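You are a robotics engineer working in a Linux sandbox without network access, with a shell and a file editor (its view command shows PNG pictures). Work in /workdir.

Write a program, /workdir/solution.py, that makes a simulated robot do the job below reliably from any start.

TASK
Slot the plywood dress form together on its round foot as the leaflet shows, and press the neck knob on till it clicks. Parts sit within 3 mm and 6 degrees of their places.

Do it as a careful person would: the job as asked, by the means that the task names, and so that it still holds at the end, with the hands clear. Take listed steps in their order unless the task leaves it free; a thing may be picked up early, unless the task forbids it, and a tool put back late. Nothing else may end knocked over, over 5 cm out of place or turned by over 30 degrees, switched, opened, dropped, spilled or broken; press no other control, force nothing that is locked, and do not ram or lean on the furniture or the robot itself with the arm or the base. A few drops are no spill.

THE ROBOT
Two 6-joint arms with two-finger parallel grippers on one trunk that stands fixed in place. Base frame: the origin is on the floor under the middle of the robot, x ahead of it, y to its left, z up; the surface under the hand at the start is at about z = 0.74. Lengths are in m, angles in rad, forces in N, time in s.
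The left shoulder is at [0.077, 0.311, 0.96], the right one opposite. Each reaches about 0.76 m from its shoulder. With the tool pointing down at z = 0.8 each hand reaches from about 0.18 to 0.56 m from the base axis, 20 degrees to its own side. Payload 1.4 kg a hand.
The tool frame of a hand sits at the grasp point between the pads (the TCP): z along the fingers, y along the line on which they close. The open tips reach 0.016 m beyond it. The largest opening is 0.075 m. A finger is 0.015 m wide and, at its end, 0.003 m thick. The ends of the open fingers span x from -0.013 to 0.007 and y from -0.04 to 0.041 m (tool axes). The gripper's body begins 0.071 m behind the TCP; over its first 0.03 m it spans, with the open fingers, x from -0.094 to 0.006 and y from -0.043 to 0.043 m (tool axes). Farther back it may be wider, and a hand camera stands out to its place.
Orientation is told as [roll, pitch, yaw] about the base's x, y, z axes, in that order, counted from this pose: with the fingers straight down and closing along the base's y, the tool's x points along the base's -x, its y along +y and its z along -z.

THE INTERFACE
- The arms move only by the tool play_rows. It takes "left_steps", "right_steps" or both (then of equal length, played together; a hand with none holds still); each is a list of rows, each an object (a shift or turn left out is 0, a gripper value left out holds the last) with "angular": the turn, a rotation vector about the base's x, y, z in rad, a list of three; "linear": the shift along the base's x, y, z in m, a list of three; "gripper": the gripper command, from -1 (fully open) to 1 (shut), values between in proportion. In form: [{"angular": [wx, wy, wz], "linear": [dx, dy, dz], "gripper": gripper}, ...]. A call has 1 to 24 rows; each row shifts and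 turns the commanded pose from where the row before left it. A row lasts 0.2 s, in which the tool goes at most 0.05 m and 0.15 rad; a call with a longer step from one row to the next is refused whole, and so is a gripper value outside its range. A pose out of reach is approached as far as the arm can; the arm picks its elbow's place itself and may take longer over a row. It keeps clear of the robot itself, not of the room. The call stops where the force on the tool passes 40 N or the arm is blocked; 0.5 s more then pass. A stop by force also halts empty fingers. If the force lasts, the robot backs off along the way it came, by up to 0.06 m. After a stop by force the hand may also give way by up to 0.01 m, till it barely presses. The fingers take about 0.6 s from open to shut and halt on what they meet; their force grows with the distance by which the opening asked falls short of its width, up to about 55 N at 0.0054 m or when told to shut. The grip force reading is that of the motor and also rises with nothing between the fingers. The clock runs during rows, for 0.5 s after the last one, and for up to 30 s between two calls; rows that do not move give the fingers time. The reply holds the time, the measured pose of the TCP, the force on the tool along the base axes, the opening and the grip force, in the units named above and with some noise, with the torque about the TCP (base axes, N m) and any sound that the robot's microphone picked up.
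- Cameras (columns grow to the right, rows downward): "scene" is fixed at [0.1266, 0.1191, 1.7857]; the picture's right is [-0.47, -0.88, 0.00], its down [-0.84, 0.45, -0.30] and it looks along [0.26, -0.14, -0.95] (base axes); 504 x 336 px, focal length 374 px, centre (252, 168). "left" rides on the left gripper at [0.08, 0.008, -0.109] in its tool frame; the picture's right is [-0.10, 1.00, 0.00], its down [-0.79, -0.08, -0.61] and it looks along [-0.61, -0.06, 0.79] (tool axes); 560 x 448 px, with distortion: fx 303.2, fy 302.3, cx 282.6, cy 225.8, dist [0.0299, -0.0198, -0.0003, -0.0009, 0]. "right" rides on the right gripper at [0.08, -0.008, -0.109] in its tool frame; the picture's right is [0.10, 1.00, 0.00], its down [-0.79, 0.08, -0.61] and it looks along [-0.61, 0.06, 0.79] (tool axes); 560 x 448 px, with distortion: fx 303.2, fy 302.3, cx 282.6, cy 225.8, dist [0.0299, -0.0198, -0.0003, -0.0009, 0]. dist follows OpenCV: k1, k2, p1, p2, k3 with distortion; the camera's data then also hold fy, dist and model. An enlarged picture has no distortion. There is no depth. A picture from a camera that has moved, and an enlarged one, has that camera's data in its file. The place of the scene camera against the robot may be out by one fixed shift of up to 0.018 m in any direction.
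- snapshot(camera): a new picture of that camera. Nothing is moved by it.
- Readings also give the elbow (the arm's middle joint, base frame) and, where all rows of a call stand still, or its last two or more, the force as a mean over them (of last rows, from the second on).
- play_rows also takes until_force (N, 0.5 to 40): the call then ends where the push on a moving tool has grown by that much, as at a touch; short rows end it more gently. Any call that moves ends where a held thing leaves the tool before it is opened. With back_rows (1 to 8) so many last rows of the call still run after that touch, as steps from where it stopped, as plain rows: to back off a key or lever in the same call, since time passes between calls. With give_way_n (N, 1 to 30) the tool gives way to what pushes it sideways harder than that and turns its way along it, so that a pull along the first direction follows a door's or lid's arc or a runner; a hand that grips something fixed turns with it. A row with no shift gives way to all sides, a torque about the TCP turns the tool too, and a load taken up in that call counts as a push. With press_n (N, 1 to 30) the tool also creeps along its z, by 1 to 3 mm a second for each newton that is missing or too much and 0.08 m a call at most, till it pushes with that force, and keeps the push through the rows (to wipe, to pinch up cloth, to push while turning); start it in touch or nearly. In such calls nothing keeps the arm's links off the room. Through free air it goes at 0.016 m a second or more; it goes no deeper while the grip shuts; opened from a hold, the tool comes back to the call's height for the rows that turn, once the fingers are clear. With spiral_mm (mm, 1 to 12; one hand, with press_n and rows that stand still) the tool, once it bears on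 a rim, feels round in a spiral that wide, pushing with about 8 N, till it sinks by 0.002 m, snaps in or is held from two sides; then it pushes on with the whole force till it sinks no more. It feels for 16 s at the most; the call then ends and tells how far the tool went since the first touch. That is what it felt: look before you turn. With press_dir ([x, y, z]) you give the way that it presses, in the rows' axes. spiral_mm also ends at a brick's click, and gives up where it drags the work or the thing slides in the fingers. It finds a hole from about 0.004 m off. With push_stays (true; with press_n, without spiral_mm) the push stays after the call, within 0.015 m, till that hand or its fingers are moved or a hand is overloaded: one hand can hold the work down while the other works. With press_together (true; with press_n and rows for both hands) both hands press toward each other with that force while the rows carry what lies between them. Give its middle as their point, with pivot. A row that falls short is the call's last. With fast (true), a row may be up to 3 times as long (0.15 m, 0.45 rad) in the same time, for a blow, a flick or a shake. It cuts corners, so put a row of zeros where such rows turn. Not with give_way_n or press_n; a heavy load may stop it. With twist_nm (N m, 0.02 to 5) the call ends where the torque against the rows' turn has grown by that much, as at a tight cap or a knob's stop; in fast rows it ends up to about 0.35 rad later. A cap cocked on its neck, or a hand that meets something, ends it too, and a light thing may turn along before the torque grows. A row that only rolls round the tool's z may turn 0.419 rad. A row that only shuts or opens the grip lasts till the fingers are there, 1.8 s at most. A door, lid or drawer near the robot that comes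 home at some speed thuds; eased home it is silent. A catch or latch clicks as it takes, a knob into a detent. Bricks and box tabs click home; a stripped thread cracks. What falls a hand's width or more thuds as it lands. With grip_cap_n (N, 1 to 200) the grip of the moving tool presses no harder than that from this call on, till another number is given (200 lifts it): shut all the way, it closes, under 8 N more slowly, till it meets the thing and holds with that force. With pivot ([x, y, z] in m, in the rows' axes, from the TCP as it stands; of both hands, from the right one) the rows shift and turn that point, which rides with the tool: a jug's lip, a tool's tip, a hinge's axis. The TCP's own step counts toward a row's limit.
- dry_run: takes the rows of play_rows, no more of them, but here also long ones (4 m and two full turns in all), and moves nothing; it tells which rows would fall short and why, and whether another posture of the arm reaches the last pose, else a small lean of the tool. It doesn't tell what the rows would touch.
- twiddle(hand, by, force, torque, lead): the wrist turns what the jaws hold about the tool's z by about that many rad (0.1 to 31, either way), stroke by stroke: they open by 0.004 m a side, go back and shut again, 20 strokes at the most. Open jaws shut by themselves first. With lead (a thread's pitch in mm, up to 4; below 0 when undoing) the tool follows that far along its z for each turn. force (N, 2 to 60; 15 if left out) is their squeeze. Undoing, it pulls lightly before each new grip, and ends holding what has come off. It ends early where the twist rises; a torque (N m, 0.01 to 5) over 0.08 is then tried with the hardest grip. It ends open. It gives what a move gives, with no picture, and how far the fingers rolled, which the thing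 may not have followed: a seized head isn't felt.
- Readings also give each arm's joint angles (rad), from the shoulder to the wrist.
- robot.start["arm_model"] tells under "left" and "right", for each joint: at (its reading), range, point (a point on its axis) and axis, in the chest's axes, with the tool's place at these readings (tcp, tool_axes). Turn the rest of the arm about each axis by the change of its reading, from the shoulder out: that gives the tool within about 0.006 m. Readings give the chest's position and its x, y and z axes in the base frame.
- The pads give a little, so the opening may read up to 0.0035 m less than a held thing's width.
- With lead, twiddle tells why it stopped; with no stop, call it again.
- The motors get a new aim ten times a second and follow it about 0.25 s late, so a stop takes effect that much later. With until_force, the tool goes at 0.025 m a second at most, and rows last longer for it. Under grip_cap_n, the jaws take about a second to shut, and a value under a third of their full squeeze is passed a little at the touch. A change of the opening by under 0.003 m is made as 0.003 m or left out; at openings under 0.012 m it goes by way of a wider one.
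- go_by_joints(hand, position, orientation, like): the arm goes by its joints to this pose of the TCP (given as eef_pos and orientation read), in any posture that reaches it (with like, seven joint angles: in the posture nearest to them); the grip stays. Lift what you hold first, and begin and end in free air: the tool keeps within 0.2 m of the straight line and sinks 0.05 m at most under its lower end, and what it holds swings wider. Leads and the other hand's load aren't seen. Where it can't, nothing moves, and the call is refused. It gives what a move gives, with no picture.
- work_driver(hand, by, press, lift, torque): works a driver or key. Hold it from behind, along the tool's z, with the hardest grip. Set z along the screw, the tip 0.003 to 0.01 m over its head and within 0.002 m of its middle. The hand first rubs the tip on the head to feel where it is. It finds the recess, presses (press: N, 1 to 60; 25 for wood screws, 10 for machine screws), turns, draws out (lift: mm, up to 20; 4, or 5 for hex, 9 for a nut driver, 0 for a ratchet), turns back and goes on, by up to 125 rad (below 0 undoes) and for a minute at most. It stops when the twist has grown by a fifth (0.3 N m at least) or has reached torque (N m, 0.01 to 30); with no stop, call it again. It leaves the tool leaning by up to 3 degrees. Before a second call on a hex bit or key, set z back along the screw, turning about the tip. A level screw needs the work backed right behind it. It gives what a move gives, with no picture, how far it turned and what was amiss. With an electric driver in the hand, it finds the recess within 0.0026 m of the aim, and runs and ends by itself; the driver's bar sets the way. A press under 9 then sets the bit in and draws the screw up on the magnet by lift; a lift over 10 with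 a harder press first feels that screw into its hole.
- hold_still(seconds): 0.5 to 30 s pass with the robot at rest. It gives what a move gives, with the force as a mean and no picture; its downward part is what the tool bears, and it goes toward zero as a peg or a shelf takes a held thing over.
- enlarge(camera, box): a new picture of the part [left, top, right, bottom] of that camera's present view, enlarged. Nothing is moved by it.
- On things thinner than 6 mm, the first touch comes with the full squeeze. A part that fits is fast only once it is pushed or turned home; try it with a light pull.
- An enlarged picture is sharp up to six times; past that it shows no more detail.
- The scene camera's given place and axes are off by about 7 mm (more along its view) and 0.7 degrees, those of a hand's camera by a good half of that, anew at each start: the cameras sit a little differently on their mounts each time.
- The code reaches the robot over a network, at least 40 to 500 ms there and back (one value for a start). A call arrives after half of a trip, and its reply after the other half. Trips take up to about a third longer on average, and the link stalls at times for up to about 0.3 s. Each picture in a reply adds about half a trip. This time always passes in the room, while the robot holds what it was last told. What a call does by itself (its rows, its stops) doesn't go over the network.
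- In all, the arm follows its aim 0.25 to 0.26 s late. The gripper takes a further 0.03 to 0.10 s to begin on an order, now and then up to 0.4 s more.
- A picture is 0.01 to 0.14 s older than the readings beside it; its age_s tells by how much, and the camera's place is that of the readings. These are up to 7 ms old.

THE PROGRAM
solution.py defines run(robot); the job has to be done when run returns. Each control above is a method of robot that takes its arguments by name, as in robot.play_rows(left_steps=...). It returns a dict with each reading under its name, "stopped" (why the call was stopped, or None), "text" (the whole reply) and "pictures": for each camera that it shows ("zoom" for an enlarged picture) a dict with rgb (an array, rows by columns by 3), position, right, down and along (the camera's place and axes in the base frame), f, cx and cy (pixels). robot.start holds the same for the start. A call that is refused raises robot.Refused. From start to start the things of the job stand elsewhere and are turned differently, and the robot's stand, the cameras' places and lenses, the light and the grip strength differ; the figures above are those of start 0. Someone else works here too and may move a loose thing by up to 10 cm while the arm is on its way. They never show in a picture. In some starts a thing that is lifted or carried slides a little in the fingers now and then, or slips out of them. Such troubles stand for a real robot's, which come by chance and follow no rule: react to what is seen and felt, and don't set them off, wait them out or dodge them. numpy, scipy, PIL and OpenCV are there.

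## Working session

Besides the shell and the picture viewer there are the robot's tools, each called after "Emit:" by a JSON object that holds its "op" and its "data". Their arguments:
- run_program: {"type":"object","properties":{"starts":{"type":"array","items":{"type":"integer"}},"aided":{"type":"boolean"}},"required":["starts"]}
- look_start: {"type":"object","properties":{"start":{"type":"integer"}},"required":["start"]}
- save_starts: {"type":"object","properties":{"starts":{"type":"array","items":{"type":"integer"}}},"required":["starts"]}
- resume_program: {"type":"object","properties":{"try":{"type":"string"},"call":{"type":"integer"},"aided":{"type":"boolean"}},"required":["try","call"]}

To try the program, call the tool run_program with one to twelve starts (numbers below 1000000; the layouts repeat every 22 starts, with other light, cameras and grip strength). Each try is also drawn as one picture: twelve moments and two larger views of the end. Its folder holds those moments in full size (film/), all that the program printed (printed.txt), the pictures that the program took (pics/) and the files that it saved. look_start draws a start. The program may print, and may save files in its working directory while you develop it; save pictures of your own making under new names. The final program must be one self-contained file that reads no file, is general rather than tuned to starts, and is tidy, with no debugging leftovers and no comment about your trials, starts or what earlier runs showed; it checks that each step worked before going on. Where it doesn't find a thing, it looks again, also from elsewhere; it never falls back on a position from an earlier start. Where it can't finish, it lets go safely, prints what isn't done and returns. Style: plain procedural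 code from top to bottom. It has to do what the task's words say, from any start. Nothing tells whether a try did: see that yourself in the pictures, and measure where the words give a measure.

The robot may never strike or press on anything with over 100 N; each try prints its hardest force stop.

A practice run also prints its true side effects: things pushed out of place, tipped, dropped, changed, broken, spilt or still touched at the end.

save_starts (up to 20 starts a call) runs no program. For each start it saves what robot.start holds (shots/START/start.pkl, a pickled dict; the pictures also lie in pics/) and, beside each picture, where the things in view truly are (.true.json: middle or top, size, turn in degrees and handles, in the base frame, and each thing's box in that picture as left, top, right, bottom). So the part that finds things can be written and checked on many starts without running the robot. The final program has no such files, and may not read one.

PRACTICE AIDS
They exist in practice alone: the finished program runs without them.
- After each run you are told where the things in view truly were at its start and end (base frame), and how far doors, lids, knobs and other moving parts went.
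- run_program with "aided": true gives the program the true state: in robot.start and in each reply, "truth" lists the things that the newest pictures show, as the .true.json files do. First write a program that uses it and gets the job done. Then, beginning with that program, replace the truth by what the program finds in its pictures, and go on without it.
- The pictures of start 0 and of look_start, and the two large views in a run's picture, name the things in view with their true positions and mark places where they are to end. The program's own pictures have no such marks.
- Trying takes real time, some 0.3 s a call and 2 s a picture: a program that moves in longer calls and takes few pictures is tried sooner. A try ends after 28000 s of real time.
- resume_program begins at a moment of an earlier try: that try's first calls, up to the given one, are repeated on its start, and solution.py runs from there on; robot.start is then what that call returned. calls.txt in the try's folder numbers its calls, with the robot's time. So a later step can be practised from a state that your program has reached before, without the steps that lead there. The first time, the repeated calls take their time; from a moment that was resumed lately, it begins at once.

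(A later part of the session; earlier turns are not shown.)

```bash
cd /workdir/dev; cat src/d_world.py src/e_vision.py
```

```text
# ---------------------------------------------------------------- the filter

ARM_SPREADS = {'base': (0.5, 0.8, 0.5, 6, 6, 6), 'camera': (0.4, 0.4, 0.4, 5, 5, 5)}
JOINT_SPREAD = np.radians([0.9, 0.6, 0.6, 2.2, 2.2, 2.2])
WOBBLE = (0.2, 0.2, 0.2, 0.8, 0.8, 0.8)
NAMES = ['scene', *SHAPES, *HANDS] + [f'{hand} {part}' for hand in HANDS for part in ('base', 'joints', 'sag', 'camera')]
SLOTS = {name: slice(6 * k, 6 * k + 6) for k, name in enumerate(NAMES)}
SIZE = 6 * len(NAMES)


def picture_pose(picture):
    axes = np.array([picture[key] for key in ('right', 'down', 'along')]).T
    return pose(Rotation.from_matrix(axes).as_matrix(), picture['position'])


def read_pose(reply, hand):
    return pose(Rotation.from_euler('xyz', reply[hand + '_orientation']).as_matrix() @ DOWN, reply[hand + '_eef_pos'])


def new_world(robot):
    """All that is known: the filter's state and covariance, and what each thing rests on or in."""
    world = dict(robot=robot, x=np.zeros(SIZE), P=np.zeros((SIZE, SIZE)), local={}, parent={}, reply=robot.start,
                 told={}, aim={}, mount={}, lens={}, racked=set(), last_seen={}, seated=[], turned=0, clicked=False,
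                 setbacks=[])
    put(world, 'scene', picture_pose(robot.start['pictures']['scene']), None, variances((0.7, 0.7, 0.7, 12, 12, 12)))
    for hand in HANDS:
        world['told'][hand] = world['aim'][hand] = read_pose(robot.start, hand)
        world['mount'][hand] = inverse(world['told'][hand]) @ picture_pose(robot.start['pictures'][hand])
        put(world, hand + ' base', pose(place=shoulder(hand)), None, variances(ARM_SPREADS['base']))
        put(world, hand + ' joints', None, None, np.diag(JOINT_SPREAD ** 2))
        put(world, hand + ' sag', None, None, np.diag((0.8 * YIELD) ** 2))
        put(world, hand, np.eye(4), None, variances(WOBBLE))
        put(world, hand + ' camera', world['mount'][hand], hand, variances(ARM_SPREADS['camera']))
    return world


def put(world, name, local, parent, covariance):
    slot = SLOTS[name]
    world['local'][name], world['parent'][name] = local, parent
    world['x'][slot] = world['P'][slot] = world['P'][:, slot] = 0
    world['P'][slot, slot] = covariance


def things(world):
    return [name for name in SHAPES if name in world['local']]


def held_by(world, hand):
    return next((name for name in things(world) if world['parent'][name] == hand), None)


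def joint_errors(world, hand, torques):
    return world['x'][SLOTS[hand + ' joints']] + (YIELD + world['x'][SLOTS[hand + ' sag']]) * torques


def base_error(world, hand):
    return where(world, hand + ' base') @ pose(place=-shoulder(hand))


def true_tool(world, hand, joints):
    """Where the tool truly is at these joint readings."""
    bent = joints + joint_errors(world, hand, gravity_torques(hand, joints))
    return base_error(world, hand) @ arm_chain(hand, bent)[2] @ from_twist(world['x'][SLOTS[hand]])


def frame(world, name):
    """The pose of a body in the base frame, and how its twist there depends on the state."""
    T, J = np.eye(4), np.zeros((6, SIZE))
    if name in HANDS:
        joints = arm_joints(name, world['told'][name])[0]
        torques = gravity_torques(name, joints)
        points, axes, T = arm_chain(name, joints + joint_errors(world, name, torques))
        T, J = base_error(world, name) @ T, frame(world, name + ' base')[1]
        screws = adjoint(base_error(world, name)) @ np.c_[axes, np.cross(points, axes)].T
        J[:, SLOTS[name + ' joints']], J[:, SLOTS[name + ' sag']] = screws, screws * torques
    elif world['parent'][name]:
        T, J = frame(world, world['parent'][name])
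    T = T @ world['local'][name] @ from_twist(world['x'][SLOTS[name]])
    J[:, SLOTS[name]] += adjoint(T)
    return T, J


def where(world, name):
    return frame(world, name)[0]


def middle(world, name):
    return apply(where(world, name), middle_of(name))


def relative(world, base, name):
    """The pose of a body seen from another, and how its own twist depends on the state."""
    (A, Ja), (B, Jb) = frame(world, base), frame(world, name)
    return inverse(A) @ B, adjoint(inverse(B)) @ (Jb - Ja)


def attach(world, name, parent):
    """From now on the thing moves with this parent, or with nothing."""
    T, J = frame(world, name)
    T, D = relative(world, parent, name) if parent else (T, adjoint(inverse(T)) @ J)
    F = np.eye(SIZE)
    F[SLOTS[name]] = D
    world['local'][name], world['parent'][name], world['P'] = T, parent, F @ world['P'] @ F.T
    world['x'][SLOTS[name]] = 0


def about(T, centre, spread):
    """The covariance of a body's own twist when it stirs about a point, in the base frame's axes."""
    A = adjoint(inverse(T) @ pose(place=centre))
    return A @ variances(spread) @ A.T


def loosen(world, name, spread):
    T = where(world, name)
    world['P'][SLOTS[name], SLOTS[name]] += about(T, T[:3, 3], spread)


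def unrest(world, name):
    """How a thing may have stirred unseen, for one unit of doubt."""
    Q, parent, T = np.zeros((SIZE, SIZE)), world['parent'][name], where(world, name)
    if parent in HANDS:
        own = about(T, where(world, parent)[:3, 3], (1, 1, 1, 0.7, 0.7, 0.7))
    elif parent:
        Q, own = unrest(world, parent), about(T, T[:3, 3], (0.5, 0.5, 0.5, 0.3, 0.3, 0.8))
    else:
        lean = 0.05 if name == 'foot' else 0.7
        own = about(T, T[:3, 3], (lean, lean, 1.2, 1, 1, lean / 2))
    Q[SLOTS[name], SLOTS[name]] += own + variances((0, 0, 2.5 * (name in HOOPS), 0, 0, 0))
    return Q


def absorb(world, camera, name, seen, noise):
    """Take in a measured pose of a body in a camera's frame."""
    start, P = world['x'], world['P']
    for _ in range(3):
        T, D = relative(world, camera, name)
        S = D @ P @ D.T + noise
        gain = np.linalg.solve(S, D @ P).T
        world['x'] = start + gain @ (to_twist(inverse(T) @ seen) + D @ (world['x'] - start))
    P = P - gain @ S @ gain.T
    world['P'] = (P + P.T) / 2
    for thing in things(world):
        world['local'][thing] = world['local'][thing] @ from_twist(world['x'][SLOTS[thing]])
        world['x'][SLOTS[thing]] = 0


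def note_tool(world, hand, told):
    """Take in a new reading of a tool; what its model does not explain fades as it travels."""
    distance, angle = apart(world['told'][hand], told)
    keep, slot = np.exp(-(distance + 3 * angle + 1 + 4 * (distance > 0.3)) / 150), SLOTS[hand]
    world['told'][hand] = told
    world['x'][slot] *= keep
    world['P'][slot] *= keep
    world['P'][:, slot] *= keep
    world['P'][slot, slot] += (1 - keep ** 2) * variances(WOBBLE)
    slot = SLOTS[hand + ' joints']
    world['P'][slot, slot] += (1 - keep ** 2) * np.diag((0.015 * JOINT_SPREAD) ** 2)


def joints_for(world, hand, T):
    """The joint readings at which the tool truly has this pose, and the margin left to the arm's limits."""
    T = inverse(base_error(world, hand)) @ T @ inverse(from_twist(world['x'][SLOTS[hand]]))
    joints, slack = arm_joints(hand, T)
    joints = joints - joint_errors(world, hand, gravity_torques(hand, joints))
    return joints, min(slack, 0.1 * np.minimum(joints - LOWEST, HIGHEST - joints).min())


# ---------------------------------------------------------------- vision

RAIL = 0.013
TONES = np.array([(1 / 3, 1.5, 0), (1 / 3, -1.5, 1.2), (1 / 3, 0, -1.2)], np.float32)


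def sample(image, pixels):
    pixels = pixels.astype(np.float32)
    return cv2.remap(image, pixels[..., 0], pixels[..., 1], cv2.INTER_LINEAR)


def white_of(picture):
    """The hue that white has in a camera, from the brightest unclipped pixels of a wide picture."""
    rgb = picture['rgb'].reshape(-1, 3)
    levels = np.log(rgb[rgb.max(1) < 252] + 4.0)
    hues = -np.diff(levels[levels.sum(1) > np.percentile(levels.sum(1), 88)], axis=1)
    return np.clip(np.median(hues, axis=0), (-0.08, 0), (0.1, 0.17))


def make_view(picture, camera, white):
    """A picture without distortion, with its hues, its gradients and the distances from its edges."""
    rgb, f = picture['rgb'], picture['f']
    if 'dist' in picture:
        lens = np.array([[f, 0, picture['cx']], [0, picture['fy'], picture['cy']], [0, 0, 1]])
        maps = cv2.initUndistortRectifyMap(lens, picture['dist'], None, lens * [1, f / lens[1, 1], 1],
                                           rgb.shape[1::-1], cv2.CV_32F)
        rgb = cv2.remap(rgb, *maps, cv2.INTER_CUBIC, borderMode=cv2.BORDER_REPLICATE)
    levels = np.log(cv2.GaussianBlur(rgb.astype(np.float32), (0, 0), 1.2) + 4)
    hues = -np.diff(levels, axis=2) - white * np.clip((255 - rgb.max(2, keepdims=True)) / 10, 0, 1)
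    smooth = cv2.GaussianBlur(rgb.astype(np.float32), (0, 0), 0.9)
    brightest = cv2.GaussianBlur(cv2.dilate(smooth, np.ones((9, 9))), (0, 0), 2) + 15
    gx, gy = (cv2.Sobel(smooth, cv2.CV_32F, *order, scale=1 / 7) / brightest @ TONES for order in ((1, 0), (0, 1)))
    xx, xy, yy = (gx * gx).sum(2), (gx * gy).sum(2), (gy * gy).sum(2)
    angle, strength = 0.5 * np.arctan2(2 * xy, xx - yy), np.sqrt(xx + yy)
    grid, across = np.dstack(np.indices(angle.shape)[::-1]), np.dstack([np.cos(angle), np.sin(angle)])
    ridge = (strength > 0.02) & (strength >= sample(strength, grid + across)) & (strength > sample(strength, grid - across))
    lines = [ridge & (np.abs(wrapped(np.degrees(angle) - 15 * k, 180)) < 17) for k in range(12)]
    distances = [cv2.distanceTransform((~line).astype(np.uint8), cv2.DIST_L2, 3) for line in lines]
    return dict(camera=camera, rgb=rgb, f=f, centre=np.array([picture['cx'], picture['cy']]) - 0.5, gx=gx, gy=gy,
                size=np.array(rgb.shape[1::-1]), hues=hues, light=levels.mean(2), distances=np.minimum(distances, 99))


def likeness(view, colour):
    """For each pixel, from 0 to 1, how well it has that colour."""
    if colour not in view:
        off = (((view['hues'] - HUES[colour][:2]) / HUES[colour][2:]) ** 2).sum(2)
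        darkest = np.percentile(view['light'], 95) - 0.9 if colour == 'white' else 3.0
        view[colour] = (np.clip(4 * (view['light'] - darkest), 0, 1) / (1 + off ** 3)).astype(np.float32)
    return view[colour]


def project(view, points):
    return points[..., :2] / np.maximum(points[..., 2:], 0.01) * view['f'] + view['centre']


def in_picture(view, points, border=4):
    pixels = project(view, points)
    return (points[..., 2] > 0.03) & (pixels > border).all(-1) & (pixels < view['size'] - 1 - border).all(-1)


def look_up(image, pixels, *layer):
    pixels = np.round(pixels).astype(int)
    return image[(*layer, np.clip(pixels[..., 1], 0, image.shape[-2] - 1), np.clip(pixels[..., 0], 0, image.shape[-1] - 1))]


def edge_normals(T, edges, shifts=0):
    """The unit normals of edge samples in the picture, and the nearest of the twelve directions."""
    points, tangents = apply(T, edges[:, :3]) + shifts, edges[:, 3:6] @ T[:3, :3].T
    along = tangents[:, :2] * points[..., 2:] - points[..., :2] * tangents[:, 2:]
    normals = unit(along[..., ::-1] * [-1, 1])
    return normals, np.round(heading_of(normals.T).T / 15).astype(int) % 12


def nearness(view, points, directions, blur):
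    """For rows of edge points, from 0 to 1, how near they lie to edges of the picture that run their way."""
    near = 1 / (1 + (look_up(view['distances'], project(view, points), directions) / blur) ** 2)
    return np.where(in_picture(view, points, 0), near, 0.15).mean(-1)


def behind_slab(solid, points, eye, margin):
    points = points @ solid['axes']
    rays = eye @ solid['axes'] - points + 1e-9
    a, b = (solid['low'] - margin - points) / rays, (solid['high'] + margin - points) / rays
    enter, leave = np.maximum(np.minimum(a, b).max(1), 0), np.minimum(np.maximum(a, b).min(1), 1)
    hidden = enter < leave
    t = enter[hidden, None] + (leave - enter)[hidden, None] * np.linspace(0, 1, 14)
    passed = points[hidden, None] + t[..., None] * rays[hidden, None]
    hidden[hidden] = (outline_distance(solid, passed) < margin - 0.2 * MM).any(1)
    return hidden


def behind_hull(planes, points, eye, margin):
    slopes = (eye - points) @ planes[:, :3].T + 1e-9
    t = (margin - points @ planes[:, :3].T - planes[:, 3]) / slopes
    return np.where(slopes < 0, t, 0).max(1) < np.where(slopes > 0, t, 1).min(1)


def screens(world, camera, name):
    """All that may hide a thing from a camera: a test, its shape, and the camera's pose in its frame."""
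    eye = where(world, camera)
    found = [(behind_slab, solid, inverse(where(world, other)) @ eye) for other in things(world)
             if other != name and other not in BOARDS for solid in SHAPES[other]['solids']]
    return found + [(behind_hull, hull, inverse(where(world, hand)) @ eye) for hand in HANDS
                    for hull in gripper_hulls(world['reply'][hand + '_opening'])]


def in_sight(view, points, others):
    """Which of these points in the camera's frame lie in the picture and behind none of the screens."""
    shown = in_picture(view, points)
    for test, shape, eye in others:
        shown[shown] = ~test(shape, apply(eye, points[shown]), eye[:3, 3], 0.7 * MM)
    return shown


def facing(name, T, racked):
    """The edge and skin samples of a thing that look toward the camera."""
    edges, skin, eye = SHAPES[name]['edges'], SHAPES[name]['skin'], inverse(T)[:3, 3]
    rays = unit(eye - edges[:, :3])
    one, other = (rays * edges[:, 6:9]).sum(1) > 0, (rays * edges[:, 9:12]).sum(1) > 0
    edges = edges[((one != other) | one & (edges[:, 12] > 0)) & (np.abs((rays * edges[:, 3:6]).sum(1)) < 0.97)]
    skin = skin[(unit(eye - skin[:, :3]) * skin[:, 3:]).sum(1) > 0.25]
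    lowest = RAIL if racked else -1
    return edges[edges[:, 2] > lowest], skin[skin[:, 2] > lowest]


def visible(view, name, T, racked, others):
    """The edge and skin samples that a view shows of a thing at this pose, and their share of the edges."""
    edges, skin = facing(name, T, racked)
    points = np.r_[edges[:, :3] + 0.4 * MM * (edges[:, 6:9] + edges[:, 9:12]), skin[:, :3] + 0.4 * MM * skin[:, 3:]]
    shown = np.ones(len(points), bool)
    for solid in SHAPES[name]['solids']:
        shown &= ~behind_slab(solid, points, inverse(T)[:3, 3], 0)
    whole = shown[:len(edges)].sum()
    shown[shown] = in_sight(view, apply(T, points[shown]), others)
    return edges[shown[:len(edges)]], skin[shown[len(edges):]], shown[:len(edges)].sum() / max(whole, 1)


def thinned(rows, count):
    return rows[np.linspace(0, len(rows) - 1, min(len(rows), count)).astype(int)]


def best_twist(view, edges, T, covariance):
    """Draw poses from the covariance and breed the one whose edges lie best on those of the picture."""
    edges = thinned(edges, 150)
    directions, root = edge_normals(T, edges)[1], np.linalg.cholesky(covariance + 1e-12 * np.eye(6))

    def placed(draws):
        twists = draws @ root.T
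        axes = T[:3, :3] @ Rotation.from_rotvec(twists[:, :3]).as_matrix()
        return (edges[:, :3] @ axes.transpose(0, 2, 1) + apply(T, twists[:, 3:])[:, None]).astype(np.float32)

    def scores(draws, blur):
        return nearness(view, placed(draws), directions, blur) - 0.004 * (draws ** 2).sum(1)

    motion = 20 * (project(view, placed(0.05 * np.eye(6))) - project(view, placed(np.zeros((1, 6))))).reshape(6, -1)
    power, modes = np.linalg.eigh(motion @ motion.T / len(edges))
    pixels = np.sqrt(np.maximum(power, 1e-9))
    blur = max(1.5, pixels.max() / 7)
    draws = RANDOM.normal(size=(2000, 6)) @ (modes * np.minimum(1.2, pixels / blur / 2)).T
    draws[0] = 0
    draws = draws[np.r_[0, np.argsort(-scores(draws, blur))[:19]]]
    while True:
        for _ in range(2):
            steps = RANDOM.normal(size=(len(draws), 30, 6)) @ (modes * np.minimum(0.5, 0.5 * blur / pixels)).T
            steps[:, 0] = 0
            brood = draws[:, None] + steps
            marks = scores(brood.reshape(-1, 6), blur).reshape(len(draws), -1)
            draws, marks = brood[np.arange(len(draws)), marks.argmax(1)], marks.max(1)
        if blur <= 1.5:
            return root @ draws[marks.argmax()]
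        draws, blur = draws[np.argsort(-marks)[:max(6, len(draws) * 2 // 3)]], max(1.5, 0.6 * blur)


def edge_offsets(view, pixels, normals, blur):
    """How far along its normal the picture's edge lies from each sample, and how sure that is."""
    steps = np.arange(-int(2.5 * blur) - 2, int(2.5 * blur) + 3)
    places = pixels[:, None] + normals[:, None] * steps[:, None]
    gx, gy = sample(view['gx'], places), sample(view['gy'], places)
    nx, ny = normals[:, 0, None, None], normals[:, 1, None, None]
    across, along = np.linalg.norm(gx * nx + gy * ny, axis=2), np.linalg.norm(gy * nx - gx * ny, axis=2)
    before, peak, after = across[:, :-2], across[:, 1:-1], across[:, 2:]
    clean = np.maximum(peak - 1.5 * along[:, 1:-1] - 0.006, 0) * (peak > before) * (peak >= after)
    offsets = steps[1:-1] + np.clip(0.5 * (before - after) / np.minimum(before - 2 * peak + after, -1e-9), -1, 1)
    weights = clean / (clean + 0.025) * np.exp(-0.5 * (offsets / blur) ** 2)
    total = weights.sum(1)
    return (weights * offsets).sum(1) / (total + 1e-9), total / (total + 0.15)


def fit_edges(view, edges, T, twist, covariance):
    """Settle the edges on the picture's: the pose, its covariance and the share of edges borne out."""
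    prior = np.linalg.inv(covariance + 1e-12 * np.eye(6))
    finest = max(0.8, 0.22 * MM * view['f'] / apply(T, edges[:, :3].mean(0))[2])
    for blur in finest * np.array([2.5, 2, 1.5, 1.2, 1, 1, 1]):
        seen = T @ from_twist(twist)
        points, normals = apply(seen, edges[:, :3]), edge_normals(seen, edges)[0]
        slopes = np.c_[normals, -(normals * points[:, :2]).sum(1) / points[:, 2]] * view['f'] / points[:, 2:]
        slopes = slopes @ seen[:3, :3]
        H = np.c_[np.cross(edges[:, :3], slopes), slopes]
        offsets, sure = edge_offsets(view, project(view, points), normals, blur)
        weighed = H.T * sure / (1.5 * finest) ** 2
        twist = twist + np.linalg.solve(weighed @ H + prior, weighed @ offsets - prior @ twist)
    centre = edges[:, :3].mean(0)
    depth = np.r_[0, 0, 0, inverse(seen)[:3, 3] - centre] * 0.2 * MM / np.linalg.norm(edges[:, :3].std(0))
    noise = np.linalg.inv(weighed @ H + prior / 25) + np.outer(depth, depth) + about(np.eye(4), centre, (0.2, 0.2, 0.2, 0.1, 0.1, 0.1))
    return T @ from_twist(twist), noise, np.mean(sure > 0.5)


def measure(view, name, T, covariance, racked, others):
    """Match a thing in a view near this pose: how much of it shows, and how well its edges and colour are borne out."""
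    edges = visible(view, name, T, racked, others)[0]
    if len(edges) < 25:
        return dict(support=0, colour=0, share=0)
    twist = best_twist(view, edges, T, covariance)
    edges, skin, share = visible(view, name, T @ from_twist(twist), racked, others)
    if len(edges) < 25:
        return dict(support=0, colour=0, share=0)
    seen, noise, support = fit_edges(view, edges, T, twist, covariance)
    hues = look_up(likeness(view, SHAPES[name]['colour']), project(view, apply(seen, skin[:, :3])))
    colour = (hues.sum() + 3) / (len(hues) + 3)
    noise = noise + variances((0.4, 0.4, 0.3, 1.5, 1.5, 1.5)) * (name in BOARDS)
    return dict(pose=seen, noise=noise, share=share, skin=len(skin), colour=colour,
                support=support / (0.87 if name in HOOPS else 1))


def take_in(world, camera, name, match):
    """Take in a match unless it is too surprising; only a plain one may show that the thing has stirred."""
    Q, (T, D) = unrest(world, name), relative(world, camera, name)
    for hand in set(HANDS) & {world['parent'][camera]} - {world['parent'][name]}:
        Q[SLOTS[hand], SLOTS[hand]] += variances(WOBBLE) / 2
    surprise = to_twist(inverse(T) @ match['pose'])
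    plain = match['share'] > 0.4 and match['support'] > 0.7 and match['colour'] > 0.2
    for stir in (0.07, 0.3, 1, 3, 10)[:5 if plain else 2]:
        P = world['P'] + stir ** 2 * Q
        if surprise @ np.linalg.solve(D @ P @ D.T + match['noise'], surprise) < 16:
            world['P'] = P
            absorb(world, camera, name, match['pose'], match['noise'])
            return True
    return False


def elsewhere(view, name, one, other):
    """Whether two matches show a thing at different places in the picture."""
    a, b = (project(view, apply(match['pose'], SHAPES[name]['edges'][:, :3])) for match in (one, other))
    return np.linalg.norm(a - b, axis=1).mean() > 4


def observe(world, view, name, doubts=(0.7, 3)):
    """Measure a known thing in a view, searching ever wider, and take it in; true if it was seen."""
    camera, Q, matches = view['camera'], unrest(world, name), []
    (T, D), others = relative(world, camera, name), screens(world, camera, name)
    for doubt in doubts:
        match = measure(view, name, T, D @ (world['P'] + doubt ** 2 * Q) @ D.T, name in world['racked'], others)
        if match['support'] > 0.62 and all(elsewhere(view, name, match, nearer) for nearer in matches):
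            matches.append(match)
        if match['support'] > 0.84 or not match['share']:
            break
    return any(take_in(world, camera, name, match) for match in sorted(matches, key=lambda match: -match['support']))


def calibrate_camera(world, hand, picture):
    """Find where the camera sits on its hand from the outline of the open fingers."""
    view, edges = make_view(picture, hand + ' camera', 0), finger_edges(WIDEST)
    T, D = relative(world, view['camera'], hand)
    covariance = D @ world['P'] @ D.T
    seen, noise, support = fit_edges(view, edges, T, best_twist(view, edges, T, 2 * covariance), covariance)
    if support > 0.6:
        absorb(world, view['camera'], hand, seen, noise)
    return support > 0.6


def star(spot, radius):
    return spot + radius * np.r_[np.eye(3), -np.eye(3)]


def take_view(world, source, points):
    """A picture from the scene camera or a hand's, enlarged so that these points fill it."""
    lens, camera = world['lens'][source], source + ' camera' * (source in HANDS)
    size = lens['size']
    pixels = np.clip(project(lens, apply(inverse(where(world, camera)), points)), 0, size)
    span = size * np.clip((np.ptp(pixels, axis=0) / size).max(), 1 / 4.5, 1)
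    corner = np.clip((pixels.min(0) + pixels.max(0) - span) / 2, 0, size - span)
    if span[0] > 0.9 * size[0]:
        picture = world['robot'].snapshot(camera=source)['pictures'][source]
    else:
        picture = world['robot'].enlarge(camera=source, box=[*corner.tolist(), *(corner + span).tolist()])['pictures']['zoom']
    return make_view(picture, camera, lens['white'])


def look(world, hand, names, also=(), above=0):
    """Take one picture of what these things show above a height; returns those seen in it."""
    points = np.concatenate([apply(where(world, name), thinned(SHAPES[name]['edges'], 40)[:, :3]) for name in names])
    points[:, 2] = np.maximum(points[:, 2], above)
    D = relative(world, hand + ' camera', names[0])[1]
    border = 0.009 + 2.5 * np.sqrt(np.trace((D @ world['P'] @ D.T)[3:, 3:]) / 3)
    view = take_view(world, hand, np.concatenate([star(point, border) for point in points]))
    seen = {name for name in names if observe(world, view, name, (0.7, 3, 9))}
    return seen | {name for name in also if name in things(world) and name not in names and observe(world, view, name)}
```

```bash
cd /workdir/dev; cat src/f_motion.py src/g_finding.py
```

```text
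# ---------------------------------------------------------------- motion

def cut_short(reply):
    return reply['stopped'] or 'out of reach' in reply['text']


def play(world, hand, rows):
    """Run rows in calls of an allowed length and keep track of the commanded pose; returns the last reply."""
    for k in range(0, len(rows), 24):
        reply = world['robot'].play_rows(**{hand + '_steps': rows[k:k + 24]})
        world['reply'] = {**world['reply'], **reply}
        for each in HANDS:
            note_tool(world, each, read_pose(world['reply'], each))
        if cut_short(reply):
            break
    aim = world['aim'][hand]
    for row in rows:
        aim = pose(spin(row.get('angular', 0 * X)) @ aim[:3, :3], aim[:3, 3] + row.get('linear', 0))
    world['aim'][hand] = world['told'][hand] if cut_short(reply) else aim
    return reply


def row_between(A, B, share=1):
    rotation = Rotation.from_matrix(B[:3, :3] @ A[:3, :3].T).as_rotvec()
    return {'linear': ((B - A)[:3, 3] * share).tolist(), 'angular': (rotation * share).tolist()}


def rows_between(A, B, step):
    distance, angle = apart(A, B)
    count = int(max(distance * MM / step, np.radians(angle) / min(4 * step, 0.14))) + 1
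    return [row_between(A, B, 1 / count)] * count


def follow(poses, step):
    return [row for A, B in zip(poses, poses[1:]) for row in rows_between(A, B, step)]


def set_fingers(world, hand, opening):
    """Ask for an opening and return the one reached."""
    order = float(np.clip(1 - 2 * opening / WIDEST, -1, 1))
    return play(world, hand, [{'gripper': order}])[hand + '_opening']


def lag(world, hand):
    """How many mm the tool is short of its command; the soft arm presses with a newton for every four."""
    return apart(world['told'][hand], world['aim'][hand])[0]


def slacken(world, hand):
    """Take the command back to where the tool is, so that it presses on nothing."""
    play(world, hand, rows_between(world['aim'][hand], world['told'][hand], 0.01))
    world['aim'][hand] = world['told'][hand]


def move(world, hand, rows, leeway=15):
    """Play rows and make sure that the hand followed them and still has its load."""
    stopped, name = cut_short(play(world, hand, rows)), held_by(world, hand)
    if name and world['reply'][hand + '_opening'] < 0.003:
        forget(world, name)
        raise Setback(f'the {name} slipped out of the fingers')
    if stopped or lag(world, hand) > leeway:
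        slacken(world, hand)
        raise Setback(f'the {hand} hand was held up')


def aim_for(world, hand, T):
    """The reading at which the tool truly has this pose."""
    return arm_chain(hand, joints_for(world, hand, T)[0])[2]


def nudge(world, hand, T, step=0.007, leeway=15):
    """Move the tool straight to a true pose."""
    move(world, hand, rows_between(world['told'][hand], aim_for(world, hand, T), step), leeway)


def settle(world, hand, T, tolerance, point=np.zeros(3)):
    """Bring a point of the tool within so many mm of where this pose has it, always from above.

    Friction holds each joint short of its aim, but by the same amount after every descent.
    """
    for gain in (1, 1, 0.8, 0.8, 0.6, 0.6):
        told, aim = world['told'][hand], aim_for(world, hand, T)
        error = (apply(aim, point) - apply(told, point)) * [1, 1, 0.3] / MM
        if np.linalg.norm(error) < tolerance and apart(told, aim)[1] < 0.2 + tolerance:
            break
        leaning = max(0, (told - world['aim'][hand])[2, 3] - 0.005)
        aim = shifted(told @ from_twist(gain * to_twist(inverse(told) @ aim)), Z * leaning)
        over = shifted(aim, Z * 0.01)
        move(world, hand, rows_between(told, over, 0.008) + rows_between(over, aim, 0.003))


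def rise(world, hand, height):
    nudge(world, hand, shifted(where(world, hand), Z * height))


def other_hand(hand):
    return next(each for each in HANDS if each != hand)


def surroundings(world, hand, ignore=(), sweep=0):
    """What a hand has to keep clear of: the solids of the things, and as balls the other arm, which may sink by the sweep."""
    other = other_hand(hand)
    solids = [(inverse(where(world, name)), solid, middle(world, name), radius_of(name)) for name in things(world)
              if name not in ignore and world['parent'][name] != hand for solid in SHAPES[name]['solids']]
    joints = arm_chain(other, arm_joints(other, world['told'][other])[0])[0]
    arm = np.c_[np.r_[np.linspace(joints[2], joints[3], 6), joints[4:5]], np.full(7, 0.045)]
    balls = gripper_balls(world['reply'][other + '_opening'])
    balls = np.r_[thinned(balls, 50), BALLS]
    balls = np.r_[arm, np.c_[apply(where(world, other), balls[:, :3]), balls[:, 3] + 0.015]]
    return solids, np.concatenate([balls - [0, 0, depth, 0] for depth in np.arange(0, sweep + 0.02, 0.03)])


def clearance(around, balls, T):
    """How far balls that ride with the tool at this pose stay from the table and all around."""
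    solids, other_arm = around
    points, radii = apply(T, balls[:, :3]), balls[:, 3]
    gap = (points[:, 2] - radii).min() - TABLE
    for into, solid, centre, radius in solids:
        near = np.linalg.norm(points - centre, axis=1) - radii - radius < gap
        if near.any():
            gap = min(gap, (solid_distance(solid, apply(into, points[near])) - radii[near]).min())
    few = np.r_[0:len(points):17, np.nonzero(radii > 0.02)[0]]
    between = np.linalg.norm(points[few, None] - other_arm[:, :3], axis=2) - radii[few, None] - other_arm[:, 3]
    return min(gap, between.min())


def hand_balls(world, hand):
    """The hand as it is now, with what it holds."""
    balls, name = gripper_balls(world['reply'][hand + '_opening']), held_by(world, hand)
    if not name:
        return balls
    load = apply(relative(world, hand, name)[0], thinned(SHAPES[name]['edges'], 200)[:, :3])
    return np.r_[balls, np.c_[load, np.zeros(len(load))]]


def home(hand):
    return pose(tool_axes(0, 20), (0.29, 0.42 * HANDS[hand], 0.99))


def route(world, hand, stops):
    """The joint readings along each leg of a way through these poses; no legs if one of them is out of reach."""
    corners = [joints_for(world, hand, T) for T in stops]
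    if any(margin < 0.002 and apart(T, stops[0])[0] > 1 for T, (_, margin) in zip(stops, corners)):
        return []
    return [np.linspace(a, b, 2 * int(np.abs((b - a) * [0.55, 0.5, 0.45, 0.3, 0.2, 0.13]).max() / 0.024) + 3)
            for (a, _), (b, _) in zip(corners, corners[1:]) if np.any(a != b)]


def tool_poses(world, hand, readings):
    return [world['told'][hand]] + [arm_chain(hand, joints)[2] for joints in readings]


def raised(T, height):
    return shifted(T, Z * max(0, height - T[2, 3]))


def detours(hand, start, goal):
    """Stops to try between two poses: across at the height of the higher one, at others, by way of home, at random."""
    level = min(max(start[2, 3], goal[2, 3]), 0.99) * (np.linalg.norm((goal - start)[:2, 3]) > 0.03)
    for between in ([], [home(hand)]):
        for height in sorted([level, 0, *np.arange(0.85, 1.1, 0.04)], key=lambda height: abs(height - level - 0.005)):
            yield [raised(start, height), *between, raised(goal, height)]
    for _ in range(80):
        up, down = (raised(T, RANDOM.uniform(0.75, 1)) for T in (start, goal))
        out, back = (shifted(T, RANDOM.normal(0, (0.06, 0.06, 0.02)) + 0.2 * (home(hand) - T)[:3, 3]) for T in (up, down))
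        yield [up, out, back, down]


def clear_ways(world, hand, goal):
    """Ways to a pose that gain room as they leave its ends: first the roomy ones, then the tight ones."""
    start, around, balls = where(world, hand), surroundings(world, hand), hand_balls(world, hand)
    ends, tight = [(T[:3, 3], clearance(around, balls, T)) for T in (start, goal)], []
    for stops in detours(hand, start, goal):
        legs, least = route(world, hand, [start, *stops, goal]), 1
        for T in (true_tool(world, hand, joints) for leg in legs for joints in leg[1:]):
            scant, ample = (min([most] + [gap - less + slope * np.linalg.norm(T[:3, 3] - end) for end, gap in ends])
                            for most, less, slope in ((0.012, 0.003, 0.1), (0.025, 0.001, 0.2)))
            least = min(least, (clearance(around, balls, T) - scant) / (ample - scant))
            if least < 0:
                break
        if legs and least >= 1:
            yield legs
        elif legs and least >= 0:
            tight.append((least, legs))
    yield from (legs for _, legs in sorted(tight, key=lambda entry: -entry[0]))


def arms_meet(world, hand, legs, sweep):
    """Whether the robot would meet itself on these legs, or at their end while the other hand sinks by the sweep."""
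    other = other_hand(hand)
    way = tool_poses(world, hand, [joints for leg in legs for joints in thinned(leg, 18 // len(legs) + 1)[1:]])
    way.append(shifted(way[-1], unit((world['told'][other] - way[-1])[:3, 3]) * 0.015 * (sweep > 0)))
    own = [row_between(A, B) for A, B in zip(way, way[1:])]
    sinking = [{'linear': [0, 0, step]} for step in [0.012] + [-(sweep + 0.015) / 4] * 4 if sweep]
    rows = {hand + '_steps': own + [{}] * len(sinking), other + '_steps': [{}] * len(own) + sinking}
    return 'would meet' in world['robot'].dry_run(**rows)['text']


def free_way(world, hand, goal, sweep=0):
    for legs in islice(clear_ways(world, hand, goal), 3 if sweep else 8):
        if not arms_meet(world, hand, legs, sweep):
            return tool_poses(world, hand, [joints for leg in legs for joints in leg[2::2]])
    return None


def travel(world, hand, goal):
    way = free_way(world, hand, goal)
    if way is None:
        raise Setback(f'the {hand} hand has no free way')
    move(world, hand, follow(way, 0.035))
    settle(world, hand, goal, 4)


def go_home(world, hands=HANDS):
    """Take the empty hands out of the way, the higher one first."""
    for hand in sorted(hands, key=lambda hand: -world['told'][hand][2, 3]):
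        if not held_by(world, hand) and apart(where(world, hand), home(hand))[0] > 15:
            travel(world, hand, home(hand))


def face_spot(world, hand, spot, distance, elevation, headings, sweep=0):
    """Bring a hand's camera to look at a spot, as nearly from this elevation and one of these headings as it can."""
    around, balls = surroundings(world, hand, sweep=sweep), hand_balls(world, hand)
    options = [(min(abs(wrapped(heading - wish)) for wish in headings) / 25 + abs(up - elevation) / 20 + farther / 0.04,
                heading, up, distance + farther)
               for heading in range(-110, 111, 10) for up in range(10, 71, 10) for farther in (0, 0.04, 0.1, 0.18)]
    if world['reply'][hand + '_opening'] < WIDEST - 0.003 and not held_by(world, hand):
        set_fingers(world, hand, WIDEST)
    for _, heading, up, away in sorted(options):
        axes = tool_axes(heading, 67 - up)
        T = pose(axes, spot - away * turn(Z, heading) @ turn(Y, up) @ X - axes @ world['mount'][hand][:3, 3])
        if joints_for(world, hand, T)[1] > 0.012 and clearance(around, balls, T) > 0.025:
            way = free_way(world, hand, T, sweep)
            if way:
                return move(world, hand, follow(way, 0.035))
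    raise Setback(f'the {hand} camera cannot be brought to look')


def azimuth(hand, spot):
    return heading_of(spot - shoulder(hand))


# ---------------------------------------------------------------- finding things

# Spots that together show the part of the table within reach.
SPOTS = [np.array([x, y, TABLE + 0.02]) for x in (0.54, 0.38) for y in (0.05, 0.3, -0.2, -0.42)]


def rests(name, tumbled):
    """The ways a thing may lie: its axes, the height of what it lies on, its leeway in degrees and mm, is it racked."""
    yaws = [turn(Z, angle) for angle in range(0, 360, 15)]
    if name == 'foot':
        return [(R, 0, 0.05, 0.3, False) for R in yaws[:6]]
    if name in BOARDS:
        return [(turn(Z, angle), 0, 0.05, 0.3, False) for angle in range(0, 180, 10)]
    if name in HOOPS:
        return [(np.eye(3), 8, 8, 8, False) if tumbled else (np.eye(3), 16, 0.3, 0.5, False)]
    if name == 'knob':
        tipped = [R @ turn(Y, tilt) for tilt in (90, 138) for R in yaws] + [R @ turn(Y, 22) for R in yaws[::3]]
        return [(R, 4, 8, 5, False) for R in [np.eye(3), turn(Y, 180)] + tipped]
    lopsided = name == 'narrow bodice'
    flat = [(R @ turn(X, tilt), 5, 10, 8, False) for R in yaws for tilt in (90, -90)[:1 + lopsided]]
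    return flat if tumbled else [(R, 8, 1, 0.5, True) for R in yaws[:12 + 12 * lopsided]]


def guesses_on_table(world, view, name, tumbled=False):
    """For each way of lying, the place in the view where colour and outline fit best; the best ones first."""
    into, colour = inverse(where(world, view['camera'])), likeness(view, SHAPES[name]['colour'])
    step, found = max(0.0025, radius_of(name) / 10), []
    grid = np.mgrid[0.26:0.71:step, -0.6:0.6:step, 0:1].reshape(3, -1).T
    for other in things(world):
        distance = np.linalg.norm((grid - middle(world, other))[:, :2], axis=1)
        if other in BOARDS.get(name, ()):
            grid = grid[distance < 0.13]
        elif other != name and other not in BOARDS:
            grid = grid[distance > 0.4 * radius_of(other)]
    spots = apply(into, grid + Z * (TABLE + 0.014))
    reach = 2 * int(0.5 * radius_of(name) * view['f'] / np.median(np.abs(spots[:, 2]))) + 9
    grid = grid[in_picture(view, spots, -20) & (look_up(cv2.dilate(colour, np.ones((reach, reach))), project(view, spots)) > 0.6)]
    if name == 'knob':
        grid = grid[in_sight(view, apply(into, grid + Z * (TABLE + 0.018)), screens(world, view['camera'], name))]
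    for axes, floor, lean, rise, racked in rests(name, tumbled) if len(grid) else ():
        centre = grid.mean(0)
        T = lying(name, axes, centre + Z * (TABLE + floor * MM))
        edges, skin = facing(name, into @ T, racked)
        if len(skin) < 5:
            continue
        shifts = ((grid - centre) @ into[:3, :3].T)[:, None].astype(np.float32)
        hues = look_up(colour, project(view, apply(into @ T, thinned(skin, 13)[:, :3]).astype(np.float32) + shifts)).mean(1)
        keep, edges = np.nonzero(hues > 0.4)[0], thinned(edges, 70)
        if len(keep):
            blur = max(1.5, 0.7 * step * view['f'] / (into @ T)[2, 3])
            marks = np.minimum(hues[keep], 0.8) * nearness(view, apply(into @ T, edges[:, :3]) + shifts[keep],
                                                           edge_normals(into @ T, edges, shifts[keep])[1], blur)
            found.append((marks.max(), shifted(T, grid[keep[marks.argmax()]] - centre), lean, rise, racked))
    found.sort(key=lambda entry: -entry[0])
    return [entry[1:] for entry in found if entry[0] > 0.3]


def guesses_on_form(world, name):
    """Poses in and above a part's seat, each with its leeway."""
    seats = seats_for(world, name)[:2 if name in ('short skirt', 'narrow bodice') else 1]
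    return [(shifted(seat, Z * height), 2 + 5 * (height > 0), 2 + 6 * (height > 0), False)
            for seat in seats for height in np.arange(0, hover_of(name), 0.015)]


def find_in(world, view, name, guesses, least_share, least_mark=0.7):
    """Try guesses of a thing's pose against a view and take in the best; true if it was there."""
    camera, matches = view['camera'], []
    into, others = inverse(where(world, camera)), screens(world, camera, name)
    for T, lean, rise, racked in guesses:
        centre, play = apply(T, middle_of(name)), 1.5 + radius_of(name) / 12 / MM
        match = measure(view, name, into @ T, about(T, centre, (lean + 2.5, lean + 2.5, 8, play, play, rise + 4)),
                        racked, others)
        mark = match['support'] * min(1, match['colour'] / 0.7)
        if mark > least_mark and match['share'] > least_share and match['skin'] > 10:
            matches.append((mark, match, T, about(T, centre, (lean, lean, 30, 50, 50, rise)), racked))
    if not matches:
        return False
    _, match, T, covariance, racked = max(matches, key=lambda entry: entry[0])
    put(world, name, T, None, covariance)
    absorb(world, camera, name, match['pose'], match['noise'])
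    (world['racked'].add if racked else world['racked'].discard)(name)
    return True


def find(world, view, name, tumbled=False):
    """Search the table in a view for a thing; how the small knob lies is told from an enlarged picture."""
    guesses, tried = guesses_on_table(world, view, name, tumbled), []
    if name != 'knob':
        return find_in(world, view, name, guesses[:4], 0.5 if name in BOARDS else 0.65)
    for spot in (apply(guess[0], middle_of(name)) for guess in guesses):
        if len(tried) < 3 and all(np.linalg.norm(spot - other) > 0.02 for other in tried):
            tried.append(spot)
            close = take_view(world, view['camera'].split()[0], star(spot, 0.035))
            if find_in(world, close, name, guesses_on_table(world, close, name)[:12], 0.75, 0.8):
                return True
    return False


def form(world):
    return ['foot', *world['seated']]


def find_form(world, view, stood):
    """Search a view for the foot with all that sits on it, around where it stood; true if most of it was there."""
    camera, guesses = view['camera'], []
    grid = np.mgrid[-0.12:0.121:0.004, -0.12:0.121:0.004, 0:1].reshape(3, -1).T
    shifts = (grid @ where(world, camera)[:3, :3])[:, None]
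    for angle in range(-90, 90, 10):
        world['local']['foot'], marks = swivel(stood[:3, 3], angle) @ stood, -abs(angle) / 3000
        for name in form(world):
            T = relative(world, camera, name)[0]
            edges = thinned(visible(view, name, T, False, screens(world, camera, name))[0], 50)
            if len(edges):
                near = nearness(view, apply(T, edges[:, :3]) + shifts, edge_normals(T, edges, shifts)[1], 3)
                marks = marks + near / len(form(world))
        guesses.append((np.max(marks), shifted(where(world, 'foot'), grid[np.argmax(marks)])))
    for _, T in sorted(guesses, key=lambda guess: -guess[0])[:3]:
        put(world, 'foot', T, None, about(T, T[:3, 3], (0.05, 0.05, 5, 5, 5, 0.5)))
        if sum(observe(world, view, name) for name in form(world)) > 0.6 * len(form(world)):
            return True
    world['local']['foot'] = stood
    return False


def forget(world, name):
    world['last_seen'][name] = middle(world, name)
    del world['local'][name]


def view_spot(world, source, spot, radius):
    """A view of the table round a spot, from above."""
    if source in HANDS:
        go_home(world, [other_hand(source)])
        face_spot(world, source, spot, 0.18 + radius, 50, [azimuth(source, spot) / 2])
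    view = take_view(world, source, spot + np.r_[np.c_[circle(radius, 12), np.zeros(12)], [(X + Z) * radius * 0.65]])
    for name in things(world):
        observe(world, view, name)
    return view


def free_hands(world, spot):
    """The hands that hold nothing, the nearer one to a spot first."""
    return sorted((hand for hand in HANDS if not held_by(world, hand)), key=lambda hand: -HANDS[hand] * spot[1])


def survey(world):
    """Look over the table with both hands' cameras until every thing is found."""
    go_home(world)
    order = ('foot', 'tall skirt', 'short skirt', 'wide bodice', 'narrow bodice', *HOOPS, *BOARDS, 'knob')
    for spot in SPOTS:
        missing = [name for name in order if name not in things(world)]
        if set(missing) <= set(BOARDS):
            break
        view = view_spot(world, free_hands(world, spot)[0], spot, 0.18)
        for name in missing:
            if name not in BOARDS or len(set(BOARDS[name]) & set(things(world))) > 1:
                find(world, view, name)


def search(world, name):
    """Look for a lost thing on the form, where it was last seen, then all over the table with either hand."""
    last = world['last_seen'].get(name, SPOTS[0])
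    if name in SEATS and np.linalg.norm((last - middle(world, 'foot'))[:2]) < 0.08:
        for hand in free_hands(world, last):
            spot = seat_of(world, name)[:3, 3] + Z * hover_of(name) / 2
            go_home(world, [other_hand(hand)])
            face_spot(world, hand, spot, 0.3, 30, [azimuth(hand, spot)])
            view = take_view(world, hand, star(spot, 0.1))
            for each in form(world):
                observe(world, view, each)
            if find_in(world, view, name, guesses_on_form(world, name), 0.35):
                return
    near = np.clip(last, (0.34, -0.5, 0), (0.62, 0.5, TABLE + 0.02))
    for choice, radius in ((0, 0.13), (-1, 0.18)):
        for spot in [near] + sorted(SPOTS, key=lambda spot: np.linalg.norm(spot - near)):
            view = view_spot(world, free_hands(world, spot)[choice * (abs(spot[1]) < 0.25)], spot, radius)
            if find(world, view, name) or name in PANELS + HOOPS and find(world, view, name, True):
                return
    raise Setback(f'the {name} cannot be found')


def search_form(world):
    """Find the foot anew after it was moved."""
    if not world['seated']:
        forget(world, 'foot')
        return search(world, 'foot')
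    stood = where(world, 'foot')
    for hand in free_hands(world, stood[:3, 3]):
        spot = stood[:3, 3] + Z * 0.05
        go_home(world, [other_hand(hand)])
        face_spot(world, hand, spot, 0.42, 45, [azimuth(hand, spot)])
        if find_form(world, take_view(world, hand, star(spot, 0.18)), stood):
            return
    raise Setback('the form cannot be found')


def free_spots(world, hand, radius):
    """Bare spots of the table in front of a hand, the roomiest and handiest first."""
    spots = np.mgrid[0.35:0.52:0.04, -0.3:0.31:0.04, TABLE:1].reshape(3, -1).T
    view = view_spot(world, 'scene', spots.mean(0), 0.32)
    seen = apply(inverse(where(world, 'scene')), spots)
    bare = look_up(view['distances'].min(0), project(view, seen)) * seen[:, 2] / view['f']
    room = np.min([solid_distance(solid, apply(into, spots)) for into, solid, _, _ in surroundings(world, hand)[0]], axis=0)
    marks = np.minimum(room, radius + 0.07) + np.minimum(bare, radius + 0.02) - np.abs(spots[:, 1] - 0.1 * HANDS[hand]) / 10
    return spots[np.argsort(-marks)]


def wake_up(world):
    """Note each camera's lens and calibrate those on the hands."""
    for source in ('scene', *HANDS):
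        picture = world['robot'].start['pictures'][source]
        world['lens'][source] = dict(f=picture['f'], centre=np.array([picture['cx'], picture['cy']]),
                                     size=np.array(picture['rgb'].shape[1::-1]), white=white_of(picture))
        if source in HANDS and not calibrate_camera(world, source, picture):
            print(f'the {source} camera could not be calibrated')
```

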